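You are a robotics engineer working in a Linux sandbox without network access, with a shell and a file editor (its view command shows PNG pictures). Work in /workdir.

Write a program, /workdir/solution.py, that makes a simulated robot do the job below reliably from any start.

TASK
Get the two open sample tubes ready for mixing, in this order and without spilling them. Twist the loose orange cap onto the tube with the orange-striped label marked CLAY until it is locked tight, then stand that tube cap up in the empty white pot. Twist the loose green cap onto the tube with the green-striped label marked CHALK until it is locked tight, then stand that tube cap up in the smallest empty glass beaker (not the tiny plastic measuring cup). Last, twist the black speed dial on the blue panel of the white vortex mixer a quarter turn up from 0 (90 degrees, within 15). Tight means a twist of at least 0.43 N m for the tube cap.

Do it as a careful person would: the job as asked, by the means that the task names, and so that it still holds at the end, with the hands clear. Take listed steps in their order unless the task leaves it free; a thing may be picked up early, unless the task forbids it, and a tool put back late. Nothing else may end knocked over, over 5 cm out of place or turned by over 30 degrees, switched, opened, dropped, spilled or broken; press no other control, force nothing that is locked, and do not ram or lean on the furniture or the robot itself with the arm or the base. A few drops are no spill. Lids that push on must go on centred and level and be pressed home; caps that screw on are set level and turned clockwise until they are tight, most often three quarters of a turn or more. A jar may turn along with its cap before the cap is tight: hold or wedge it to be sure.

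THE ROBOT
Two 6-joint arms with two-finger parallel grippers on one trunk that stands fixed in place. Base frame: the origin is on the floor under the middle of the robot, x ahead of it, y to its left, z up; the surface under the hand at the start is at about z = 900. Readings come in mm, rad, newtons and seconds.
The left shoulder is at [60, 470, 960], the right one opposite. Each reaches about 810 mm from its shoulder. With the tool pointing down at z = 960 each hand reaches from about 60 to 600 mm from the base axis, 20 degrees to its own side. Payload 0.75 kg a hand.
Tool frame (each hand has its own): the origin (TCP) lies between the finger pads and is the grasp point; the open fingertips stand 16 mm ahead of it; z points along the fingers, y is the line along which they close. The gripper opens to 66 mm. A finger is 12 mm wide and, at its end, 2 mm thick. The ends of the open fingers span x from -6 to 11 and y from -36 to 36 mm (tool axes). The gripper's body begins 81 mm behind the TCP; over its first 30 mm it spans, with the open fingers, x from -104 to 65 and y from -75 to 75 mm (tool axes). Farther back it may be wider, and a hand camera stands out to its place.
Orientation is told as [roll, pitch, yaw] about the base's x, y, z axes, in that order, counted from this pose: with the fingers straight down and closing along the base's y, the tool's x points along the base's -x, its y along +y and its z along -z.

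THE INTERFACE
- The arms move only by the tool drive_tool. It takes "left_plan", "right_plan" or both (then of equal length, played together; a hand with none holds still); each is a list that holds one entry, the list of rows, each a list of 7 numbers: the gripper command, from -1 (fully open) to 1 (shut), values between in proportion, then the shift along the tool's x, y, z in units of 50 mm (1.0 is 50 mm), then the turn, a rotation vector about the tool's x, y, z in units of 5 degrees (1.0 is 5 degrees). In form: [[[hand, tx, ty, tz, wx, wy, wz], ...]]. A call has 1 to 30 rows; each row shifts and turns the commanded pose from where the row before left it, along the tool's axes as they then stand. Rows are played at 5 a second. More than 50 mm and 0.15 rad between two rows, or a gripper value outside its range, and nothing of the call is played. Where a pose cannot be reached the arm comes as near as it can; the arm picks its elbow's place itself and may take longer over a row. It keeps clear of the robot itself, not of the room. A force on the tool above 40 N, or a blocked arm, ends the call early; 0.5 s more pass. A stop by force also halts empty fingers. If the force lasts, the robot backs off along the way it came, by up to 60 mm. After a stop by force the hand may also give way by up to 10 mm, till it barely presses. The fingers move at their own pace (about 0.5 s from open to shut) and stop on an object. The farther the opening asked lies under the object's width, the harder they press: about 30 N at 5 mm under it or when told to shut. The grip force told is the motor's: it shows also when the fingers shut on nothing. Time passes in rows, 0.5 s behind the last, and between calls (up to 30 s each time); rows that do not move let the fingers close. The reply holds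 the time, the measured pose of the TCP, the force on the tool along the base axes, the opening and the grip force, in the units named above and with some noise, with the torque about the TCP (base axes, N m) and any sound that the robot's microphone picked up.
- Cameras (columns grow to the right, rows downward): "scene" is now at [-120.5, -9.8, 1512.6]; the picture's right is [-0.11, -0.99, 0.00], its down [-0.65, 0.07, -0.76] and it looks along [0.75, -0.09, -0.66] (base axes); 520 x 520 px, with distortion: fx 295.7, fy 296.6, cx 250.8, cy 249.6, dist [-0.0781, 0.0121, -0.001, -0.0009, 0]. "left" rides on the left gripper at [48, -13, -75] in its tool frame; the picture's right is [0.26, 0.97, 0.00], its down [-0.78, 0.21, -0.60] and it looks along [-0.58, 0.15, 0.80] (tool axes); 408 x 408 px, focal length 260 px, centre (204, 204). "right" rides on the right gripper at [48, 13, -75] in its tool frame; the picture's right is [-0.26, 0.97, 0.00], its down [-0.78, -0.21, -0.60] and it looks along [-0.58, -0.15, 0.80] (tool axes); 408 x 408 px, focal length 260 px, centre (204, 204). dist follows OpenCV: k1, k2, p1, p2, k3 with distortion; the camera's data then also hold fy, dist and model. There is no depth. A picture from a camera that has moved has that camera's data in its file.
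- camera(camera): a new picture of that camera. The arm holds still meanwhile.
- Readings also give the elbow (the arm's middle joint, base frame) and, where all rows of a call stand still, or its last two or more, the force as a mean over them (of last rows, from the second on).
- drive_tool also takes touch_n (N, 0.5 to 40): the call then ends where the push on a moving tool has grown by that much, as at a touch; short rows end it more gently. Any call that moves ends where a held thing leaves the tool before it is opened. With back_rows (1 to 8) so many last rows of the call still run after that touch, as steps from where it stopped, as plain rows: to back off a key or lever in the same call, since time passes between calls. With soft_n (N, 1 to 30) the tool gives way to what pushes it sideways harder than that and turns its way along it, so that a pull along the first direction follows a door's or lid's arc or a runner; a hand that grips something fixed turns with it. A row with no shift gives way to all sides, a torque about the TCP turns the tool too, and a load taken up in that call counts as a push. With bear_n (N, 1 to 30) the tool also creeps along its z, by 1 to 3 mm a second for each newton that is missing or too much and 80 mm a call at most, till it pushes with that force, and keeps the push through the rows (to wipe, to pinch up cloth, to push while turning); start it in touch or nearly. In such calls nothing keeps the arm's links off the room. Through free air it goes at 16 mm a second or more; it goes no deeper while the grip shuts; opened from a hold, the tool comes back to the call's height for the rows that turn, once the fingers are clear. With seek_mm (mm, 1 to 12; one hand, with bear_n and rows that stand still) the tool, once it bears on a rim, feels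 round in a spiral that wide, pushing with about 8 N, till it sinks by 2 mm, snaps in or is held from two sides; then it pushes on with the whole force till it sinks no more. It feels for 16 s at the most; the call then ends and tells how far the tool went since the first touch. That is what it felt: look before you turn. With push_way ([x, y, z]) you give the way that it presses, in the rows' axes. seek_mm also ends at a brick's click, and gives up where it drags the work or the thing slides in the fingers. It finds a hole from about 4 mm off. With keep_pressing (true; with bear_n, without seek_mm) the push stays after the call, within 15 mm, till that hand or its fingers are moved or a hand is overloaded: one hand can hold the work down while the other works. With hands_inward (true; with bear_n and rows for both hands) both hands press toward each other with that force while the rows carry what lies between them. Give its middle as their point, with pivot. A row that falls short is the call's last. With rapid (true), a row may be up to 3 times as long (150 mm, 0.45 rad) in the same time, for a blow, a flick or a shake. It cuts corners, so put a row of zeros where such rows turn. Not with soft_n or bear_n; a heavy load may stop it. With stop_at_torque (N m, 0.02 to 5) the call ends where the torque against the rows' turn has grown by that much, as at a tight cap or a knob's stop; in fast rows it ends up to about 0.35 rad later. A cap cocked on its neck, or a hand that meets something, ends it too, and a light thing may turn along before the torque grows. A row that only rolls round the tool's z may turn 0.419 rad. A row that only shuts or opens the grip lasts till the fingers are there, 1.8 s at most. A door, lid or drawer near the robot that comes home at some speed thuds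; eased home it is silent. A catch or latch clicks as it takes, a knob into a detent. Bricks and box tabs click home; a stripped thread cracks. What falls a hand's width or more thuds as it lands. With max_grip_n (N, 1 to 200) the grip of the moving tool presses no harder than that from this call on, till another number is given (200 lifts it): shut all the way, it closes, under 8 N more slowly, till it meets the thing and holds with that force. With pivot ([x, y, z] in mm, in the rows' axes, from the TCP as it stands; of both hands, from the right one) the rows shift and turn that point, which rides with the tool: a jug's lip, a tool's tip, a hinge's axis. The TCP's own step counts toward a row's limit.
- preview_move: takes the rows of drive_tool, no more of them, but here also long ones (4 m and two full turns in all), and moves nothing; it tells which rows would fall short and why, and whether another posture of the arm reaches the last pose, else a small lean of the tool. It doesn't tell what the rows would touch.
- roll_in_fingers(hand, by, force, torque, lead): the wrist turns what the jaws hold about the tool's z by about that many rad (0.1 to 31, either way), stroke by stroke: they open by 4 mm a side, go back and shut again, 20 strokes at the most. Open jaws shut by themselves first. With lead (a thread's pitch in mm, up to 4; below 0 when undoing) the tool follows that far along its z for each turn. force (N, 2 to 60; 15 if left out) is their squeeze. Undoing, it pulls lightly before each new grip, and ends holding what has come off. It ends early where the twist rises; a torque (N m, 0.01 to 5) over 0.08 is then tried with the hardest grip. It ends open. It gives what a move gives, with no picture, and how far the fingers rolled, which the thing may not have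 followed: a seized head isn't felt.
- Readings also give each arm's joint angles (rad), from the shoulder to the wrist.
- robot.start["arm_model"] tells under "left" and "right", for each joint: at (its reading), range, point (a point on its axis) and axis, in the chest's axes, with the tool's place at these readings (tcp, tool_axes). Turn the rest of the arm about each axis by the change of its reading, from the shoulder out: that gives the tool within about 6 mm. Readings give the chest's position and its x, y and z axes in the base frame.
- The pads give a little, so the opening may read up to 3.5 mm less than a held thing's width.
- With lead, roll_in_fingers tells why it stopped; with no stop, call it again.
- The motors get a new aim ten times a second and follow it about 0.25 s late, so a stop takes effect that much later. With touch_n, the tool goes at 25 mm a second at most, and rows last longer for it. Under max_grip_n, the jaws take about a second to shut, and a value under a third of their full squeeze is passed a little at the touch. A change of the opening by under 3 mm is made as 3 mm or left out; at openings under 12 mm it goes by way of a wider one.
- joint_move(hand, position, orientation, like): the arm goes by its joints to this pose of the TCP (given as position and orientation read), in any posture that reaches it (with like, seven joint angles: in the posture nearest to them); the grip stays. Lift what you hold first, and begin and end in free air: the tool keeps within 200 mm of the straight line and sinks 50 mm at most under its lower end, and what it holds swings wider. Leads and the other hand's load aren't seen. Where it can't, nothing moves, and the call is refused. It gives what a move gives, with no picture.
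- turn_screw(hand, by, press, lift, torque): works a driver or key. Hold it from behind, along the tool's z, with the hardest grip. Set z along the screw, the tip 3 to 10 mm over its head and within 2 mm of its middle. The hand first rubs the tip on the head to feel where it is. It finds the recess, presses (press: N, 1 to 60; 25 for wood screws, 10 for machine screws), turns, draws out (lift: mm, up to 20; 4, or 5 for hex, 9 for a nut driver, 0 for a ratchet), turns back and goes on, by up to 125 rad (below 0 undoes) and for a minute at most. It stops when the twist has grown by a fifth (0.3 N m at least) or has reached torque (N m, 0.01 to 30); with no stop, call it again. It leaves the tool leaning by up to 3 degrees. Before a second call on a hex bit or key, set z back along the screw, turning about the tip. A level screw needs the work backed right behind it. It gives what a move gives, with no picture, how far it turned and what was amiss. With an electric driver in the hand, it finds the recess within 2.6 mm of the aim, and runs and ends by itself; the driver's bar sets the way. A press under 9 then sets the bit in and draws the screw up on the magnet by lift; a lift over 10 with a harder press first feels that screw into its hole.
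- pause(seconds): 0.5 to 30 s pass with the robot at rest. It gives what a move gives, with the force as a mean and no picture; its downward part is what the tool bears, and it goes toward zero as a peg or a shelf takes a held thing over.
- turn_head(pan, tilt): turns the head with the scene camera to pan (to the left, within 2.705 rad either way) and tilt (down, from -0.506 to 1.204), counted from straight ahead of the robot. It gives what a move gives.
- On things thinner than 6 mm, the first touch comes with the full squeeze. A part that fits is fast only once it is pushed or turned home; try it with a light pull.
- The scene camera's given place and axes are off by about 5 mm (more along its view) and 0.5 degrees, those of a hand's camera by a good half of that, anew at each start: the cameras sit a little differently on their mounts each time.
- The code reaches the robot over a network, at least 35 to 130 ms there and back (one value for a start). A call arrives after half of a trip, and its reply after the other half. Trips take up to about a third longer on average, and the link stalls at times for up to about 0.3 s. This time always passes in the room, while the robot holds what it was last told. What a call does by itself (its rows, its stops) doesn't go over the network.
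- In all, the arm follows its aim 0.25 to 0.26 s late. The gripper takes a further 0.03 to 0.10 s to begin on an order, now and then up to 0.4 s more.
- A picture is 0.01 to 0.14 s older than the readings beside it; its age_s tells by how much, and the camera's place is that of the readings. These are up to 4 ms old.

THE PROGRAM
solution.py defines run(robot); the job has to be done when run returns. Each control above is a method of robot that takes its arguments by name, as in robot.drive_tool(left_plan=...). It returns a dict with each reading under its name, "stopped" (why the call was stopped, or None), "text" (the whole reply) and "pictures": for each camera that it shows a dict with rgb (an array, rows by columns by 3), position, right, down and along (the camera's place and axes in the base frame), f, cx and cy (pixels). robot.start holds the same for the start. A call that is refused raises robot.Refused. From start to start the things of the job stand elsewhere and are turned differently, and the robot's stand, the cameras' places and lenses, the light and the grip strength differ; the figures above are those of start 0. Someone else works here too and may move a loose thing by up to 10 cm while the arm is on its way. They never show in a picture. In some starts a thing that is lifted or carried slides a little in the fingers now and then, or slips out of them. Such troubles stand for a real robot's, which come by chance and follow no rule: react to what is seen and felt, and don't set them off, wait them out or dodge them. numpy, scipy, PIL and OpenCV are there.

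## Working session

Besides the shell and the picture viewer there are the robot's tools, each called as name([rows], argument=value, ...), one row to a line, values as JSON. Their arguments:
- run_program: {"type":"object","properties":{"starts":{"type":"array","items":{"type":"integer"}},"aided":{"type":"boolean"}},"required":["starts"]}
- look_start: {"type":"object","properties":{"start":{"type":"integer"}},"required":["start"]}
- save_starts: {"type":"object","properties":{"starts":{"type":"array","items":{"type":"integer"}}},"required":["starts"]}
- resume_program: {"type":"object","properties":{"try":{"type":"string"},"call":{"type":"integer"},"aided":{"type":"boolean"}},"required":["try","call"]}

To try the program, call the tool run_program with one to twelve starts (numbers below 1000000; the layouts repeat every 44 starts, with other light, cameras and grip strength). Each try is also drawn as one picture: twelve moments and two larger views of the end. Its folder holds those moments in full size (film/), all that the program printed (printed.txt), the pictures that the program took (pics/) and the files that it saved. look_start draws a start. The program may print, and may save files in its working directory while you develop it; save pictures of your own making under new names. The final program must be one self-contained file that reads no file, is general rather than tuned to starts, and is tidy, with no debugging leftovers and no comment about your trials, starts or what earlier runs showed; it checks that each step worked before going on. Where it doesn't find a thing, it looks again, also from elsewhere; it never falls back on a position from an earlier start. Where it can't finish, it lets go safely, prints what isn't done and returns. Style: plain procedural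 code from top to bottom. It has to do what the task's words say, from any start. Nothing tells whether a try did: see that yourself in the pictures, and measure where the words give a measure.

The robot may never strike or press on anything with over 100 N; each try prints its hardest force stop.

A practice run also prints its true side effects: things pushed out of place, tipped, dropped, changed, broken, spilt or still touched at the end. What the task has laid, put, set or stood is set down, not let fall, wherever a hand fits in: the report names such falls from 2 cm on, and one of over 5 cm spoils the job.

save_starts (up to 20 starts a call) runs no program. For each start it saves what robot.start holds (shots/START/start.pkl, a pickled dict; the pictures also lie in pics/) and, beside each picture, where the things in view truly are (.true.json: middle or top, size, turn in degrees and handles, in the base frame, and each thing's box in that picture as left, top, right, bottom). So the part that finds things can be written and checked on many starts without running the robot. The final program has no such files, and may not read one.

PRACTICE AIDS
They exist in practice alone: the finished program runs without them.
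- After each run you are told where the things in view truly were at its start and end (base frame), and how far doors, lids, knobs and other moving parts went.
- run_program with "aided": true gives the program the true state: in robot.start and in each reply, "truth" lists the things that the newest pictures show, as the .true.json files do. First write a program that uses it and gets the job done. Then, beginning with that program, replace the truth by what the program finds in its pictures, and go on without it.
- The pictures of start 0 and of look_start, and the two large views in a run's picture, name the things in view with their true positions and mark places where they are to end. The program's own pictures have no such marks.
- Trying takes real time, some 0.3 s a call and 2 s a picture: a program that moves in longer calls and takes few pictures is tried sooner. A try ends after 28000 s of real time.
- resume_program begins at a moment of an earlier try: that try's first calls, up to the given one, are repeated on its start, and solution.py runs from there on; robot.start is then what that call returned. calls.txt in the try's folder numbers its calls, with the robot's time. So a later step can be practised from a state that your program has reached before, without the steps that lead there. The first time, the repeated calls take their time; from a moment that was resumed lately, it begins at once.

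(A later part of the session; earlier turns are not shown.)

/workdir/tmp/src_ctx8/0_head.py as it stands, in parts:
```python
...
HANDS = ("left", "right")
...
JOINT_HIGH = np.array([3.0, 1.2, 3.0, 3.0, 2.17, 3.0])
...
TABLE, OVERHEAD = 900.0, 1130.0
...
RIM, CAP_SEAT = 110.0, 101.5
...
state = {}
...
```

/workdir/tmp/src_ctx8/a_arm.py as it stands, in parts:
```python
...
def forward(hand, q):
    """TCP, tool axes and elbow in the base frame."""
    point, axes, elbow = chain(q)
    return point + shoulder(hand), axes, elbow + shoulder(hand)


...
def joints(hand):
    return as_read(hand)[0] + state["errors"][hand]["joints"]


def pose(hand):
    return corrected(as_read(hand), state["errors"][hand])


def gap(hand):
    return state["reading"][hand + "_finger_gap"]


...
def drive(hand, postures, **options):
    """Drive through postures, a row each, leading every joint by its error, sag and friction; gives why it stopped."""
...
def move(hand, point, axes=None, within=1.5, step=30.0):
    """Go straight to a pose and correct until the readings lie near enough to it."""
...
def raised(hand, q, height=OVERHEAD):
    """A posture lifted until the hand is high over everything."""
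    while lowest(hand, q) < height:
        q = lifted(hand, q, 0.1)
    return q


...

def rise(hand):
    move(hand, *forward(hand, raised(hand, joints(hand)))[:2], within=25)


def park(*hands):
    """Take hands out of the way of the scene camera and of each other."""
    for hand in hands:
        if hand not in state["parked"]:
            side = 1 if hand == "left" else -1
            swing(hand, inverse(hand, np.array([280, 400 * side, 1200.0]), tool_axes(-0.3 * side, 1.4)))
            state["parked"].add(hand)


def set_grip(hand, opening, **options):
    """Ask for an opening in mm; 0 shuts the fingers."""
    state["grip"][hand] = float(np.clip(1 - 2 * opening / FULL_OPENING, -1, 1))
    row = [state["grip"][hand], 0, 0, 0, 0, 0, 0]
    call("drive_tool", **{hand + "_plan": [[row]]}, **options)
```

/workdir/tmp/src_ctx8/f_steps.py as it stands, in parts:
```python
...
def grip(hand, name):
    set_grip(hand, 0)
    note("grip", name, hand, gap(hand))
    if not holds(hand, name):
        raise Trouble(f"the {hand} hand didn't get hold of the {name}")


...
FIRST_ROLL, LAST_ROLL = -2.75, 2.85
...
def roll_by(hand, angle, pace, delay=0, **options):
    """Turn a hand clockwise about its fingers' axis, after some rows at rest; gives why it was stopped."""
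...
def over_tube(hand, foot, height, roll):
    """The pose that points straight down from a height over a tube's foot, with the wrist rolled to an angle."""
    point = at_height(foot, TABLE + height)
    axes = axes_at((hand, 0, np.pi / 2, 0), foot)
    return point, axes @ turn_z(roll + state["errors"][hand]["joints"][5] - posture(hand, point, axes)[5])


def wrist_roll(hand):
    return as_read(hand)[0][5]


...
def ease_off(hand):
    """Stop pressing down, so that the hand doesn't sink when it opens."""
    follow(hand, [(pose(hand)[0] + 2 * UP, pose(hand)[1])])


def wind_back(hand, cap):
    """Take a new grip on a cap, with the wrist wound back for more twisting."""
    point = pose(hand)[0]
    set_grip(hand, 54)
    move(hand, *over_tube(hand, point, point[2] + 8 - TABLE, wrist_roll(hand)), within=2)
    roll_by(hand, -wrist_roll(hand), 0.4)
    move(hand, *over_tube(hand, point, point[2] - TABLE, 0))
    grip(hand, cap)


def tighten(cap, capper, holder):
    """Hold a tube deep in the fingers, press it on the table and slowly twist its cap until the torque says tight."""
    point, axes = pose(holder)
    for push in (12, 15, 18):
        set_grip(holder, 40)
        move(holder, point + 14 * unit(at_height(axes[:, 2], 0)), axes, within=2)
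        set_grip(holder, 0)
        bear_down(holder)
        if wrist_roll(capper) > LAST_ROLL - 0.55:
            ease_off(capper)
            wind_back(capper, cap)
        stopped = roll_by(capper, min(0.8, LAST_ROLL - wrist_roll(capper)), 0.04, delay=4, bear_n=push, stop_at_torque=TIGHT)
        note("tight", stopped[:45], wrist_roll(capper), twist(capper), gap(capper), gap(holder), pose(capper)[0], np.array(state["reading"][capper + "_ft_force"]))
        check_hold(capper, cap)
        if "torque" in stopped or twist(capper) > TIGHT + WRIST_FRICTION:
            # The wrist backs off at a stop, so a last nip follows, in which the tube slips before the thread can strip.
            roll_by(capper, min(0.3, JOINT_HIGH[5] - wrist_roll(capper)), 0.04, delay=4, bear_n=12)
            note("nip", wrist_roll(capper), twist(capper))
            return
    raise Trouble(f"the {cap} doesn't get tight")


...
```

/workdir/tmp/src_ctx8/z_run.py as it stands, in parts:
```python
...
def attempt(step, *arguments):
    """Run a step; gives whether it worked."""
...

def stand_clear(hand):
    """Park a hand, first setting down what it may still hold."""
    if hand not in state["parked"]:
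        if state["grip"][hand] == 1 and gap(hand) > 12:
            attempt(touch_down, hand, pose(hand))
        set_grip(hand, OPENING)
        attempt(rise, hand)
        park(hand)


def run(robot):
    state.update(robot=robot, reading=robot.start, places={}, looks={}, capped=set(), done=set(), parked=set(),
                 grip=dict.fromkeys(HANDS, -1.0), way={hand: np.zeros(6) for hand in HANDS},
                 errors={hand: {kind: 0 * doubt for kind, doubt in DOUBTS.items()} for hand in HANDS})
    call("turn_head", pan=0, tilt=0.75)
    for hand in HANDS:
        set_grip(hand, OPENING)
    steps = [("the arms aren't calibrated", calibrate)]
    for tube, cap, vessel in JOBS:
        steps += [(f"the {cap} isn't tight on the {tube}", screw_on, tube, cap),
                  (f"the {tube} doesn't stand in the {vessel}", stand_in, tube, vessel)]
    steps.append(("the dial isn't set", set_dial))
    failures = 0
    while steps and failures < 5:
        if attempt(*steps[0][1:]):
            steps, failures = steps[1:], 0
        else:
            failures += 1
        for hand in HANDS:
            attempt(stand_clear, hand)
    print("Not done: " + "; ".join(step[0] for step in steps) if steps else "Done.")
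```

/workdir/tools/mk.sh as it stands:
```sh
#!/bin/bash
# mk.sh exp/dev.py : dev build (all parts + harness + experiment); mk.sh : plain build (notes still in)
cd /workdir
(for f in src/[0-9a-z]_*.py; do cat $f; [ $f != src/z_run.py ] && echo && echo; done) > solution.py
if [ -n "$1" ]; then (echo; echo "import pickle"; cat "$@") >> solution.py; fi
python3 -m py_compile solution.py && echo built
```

```bash
cd /workdir; python3 - <<'E'
p='src/f_steps.py'; s=open(p).read()
old=s[s.index('def wind_back('):s.index('def tighten(')]
s=s.replace(old,'''def wind_back(hand, cap, angle):
    """If the wrist can't turn on by an angle, wind it back and take a new grip on a cap."""
    if wrist_roll(hand) + angle > LAST_ROLL:
        ease_off(hand)
        point = pose(hand)[0]
        set_grip(hand, 54)
        move(hand, *over_tube(hand, point, point[2] + 8 - TABLE, wrist_roll(hand)), within=2)
        roll_by(hand, -wrist_roll(hand), 0.4)
        move(hand, *over_tube(hand, point, point[2] - TABLE, 0))
        grip(hand, cap)


''')
s=s.replace('''        if wrist_roll(capper) > LAST_ROLL - 0.55:
            ease_off(capper)
            wind_back(capper, cap)
''','''        wind_back(capper, cap, 0.7)
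''')
s=s.replace('''            roll_by(capper, min(0.3, JOINT_HIGH[5] - wrist_roll(capper)), 0.04, delay=4, bear_n=12)
''','''            wind_back(capper, cap, 0.25)
            roll_by(capper, 0.3, 0.04, delay=4, bear_n=12)
''')
open(p,'w').write(s)
p='src/a_arm.py'; s=open(p).read()
old=s[s.index('def rise('):s.index('def park(')]
s=s.replace(old,'''def rise(hand):
    """Take a hand up over everything, on a straight line or else by its joints."""
    goal = raised(hand, joints(hand))
    try:
        move(hand, *forward(hand, goal)[:2], within=25)
    except Trouble:
        drive(hand, [goal])


''')
open(p,'w').write(s)
p='src/z_run.py'; s=open(p).read()
old=s[s.index('def stand_clear('):s.index('def run(')]
s=s.replace(old,'''def stand_clear(hand):
    """Park a hand, first setting down what it may still hold and drawing back from it."""
    if hand not in state["parked"]:
        if state["grip"][hand] == 1 and gap(hand) > 12:
            attempt(touch_down, hand, pose(hand))
        if state["grip"][hand] == 1 or pose(hand)[0][2] < TABLE + RIM + 30:
            attempt(release, hand)
        rise(hand)
        park(hand)


''')
s=s.replace('''        for hand in HANDS:
            attempt(stand_clear, hand)''','''        for hand in sorted(HANDS, key=lambda hand: -pose(hand)[0][2]):
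            attempt(stand_clear, hand)''')
open(p,'w').write(s)
E
sed -n '/^def tighten/,/^def screw_on/p' src/f_steps.py; grep -n "park(\|parked" src/*.py
```

```text
def tighten(cap, capper, holder):
    """Hold a tube deep in the fingers, press it on the table and slowly twist its cap until the torque says tight."""
    point, axes = pose(holder)
    for push in (12, 15, 18):
        set_grip(holder, 40)
        move(holder, point + 14 * unit(at_height(axes[:, 2], 0)), axes, within=2)
        set_grip(holder, 0)
        bear_down(holder)
        wind_back(capper, cap, 0.7)
        stopped = roll_by(capper, min(0.8, LAST_ROLL - wrist_roll(capper)), 0.04, delay=4, bear_n=push, stop_at_torque=TIGHT)
        note("tight", stopped[:45], wrist_roll(capper), twist(capper), gap(capper), gap(holder), pose(capper)[0], np.array(state["reading"][capper + "_ft_force"]))
        check_hold(capper, cap)
        if "torque" in stopped or twist(capper) > TIGHT + WRIST_FRICTION:
            # The wrist backs off at a stop, so a last nip follows, in which the tube slips before the thread can strip.
            wind_back(capper, cap, 0.25)
            roll_by(capper, 0.3, 0.04, delay=4, bear_n=12)
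            note("nip", wrist_roll(capper), twist(capper))
            return
    raise Trouble(f"the {cap} doesn't get tight")


def screw_on(tube, cap):
src/a_arm.py:263:    state["parked"].discard(hand)
src/a_arm.py:307:def park(*hands):
src/a_arm.py:310:        if hand not in state["parked"]:
src/a_arm.py:313:            state["parked"].add(hand)
src/d_calibrate.py:58:    park(hand)
src/d_survey.py:78:    park(other(hand))
src/d_survey.py:151:    park(*HANDS)
src/d_survey.py:168:    park(*HANDS)
src/f_steps.py:177:    if holder not in state["parked"]:
src/f_steps.py:184:        park(holder)
src/f_steps.py:383:        park(other(hand))
src/z_run.py:15:    if hand not in state["parked"]:
src/z_run.py:21:        park(hand)
src/z_run.py:25:    state.update(robot=robot, reading=robot.start, places={}, looks={}, capped=set(), done=set(), parked=set(),
```

```bash
cd /workdir; tools/mk.sh exp/dev.py; python3 -c "print([8888+l for l in (33,4,7,9,11,13,14,16,17,18,19)], 8888%44)"
```

```text
built
[8921, 8892, 8895, 8897, 8899, 8901, 8902, 8904, 8905, 8906, 8907] 0
```

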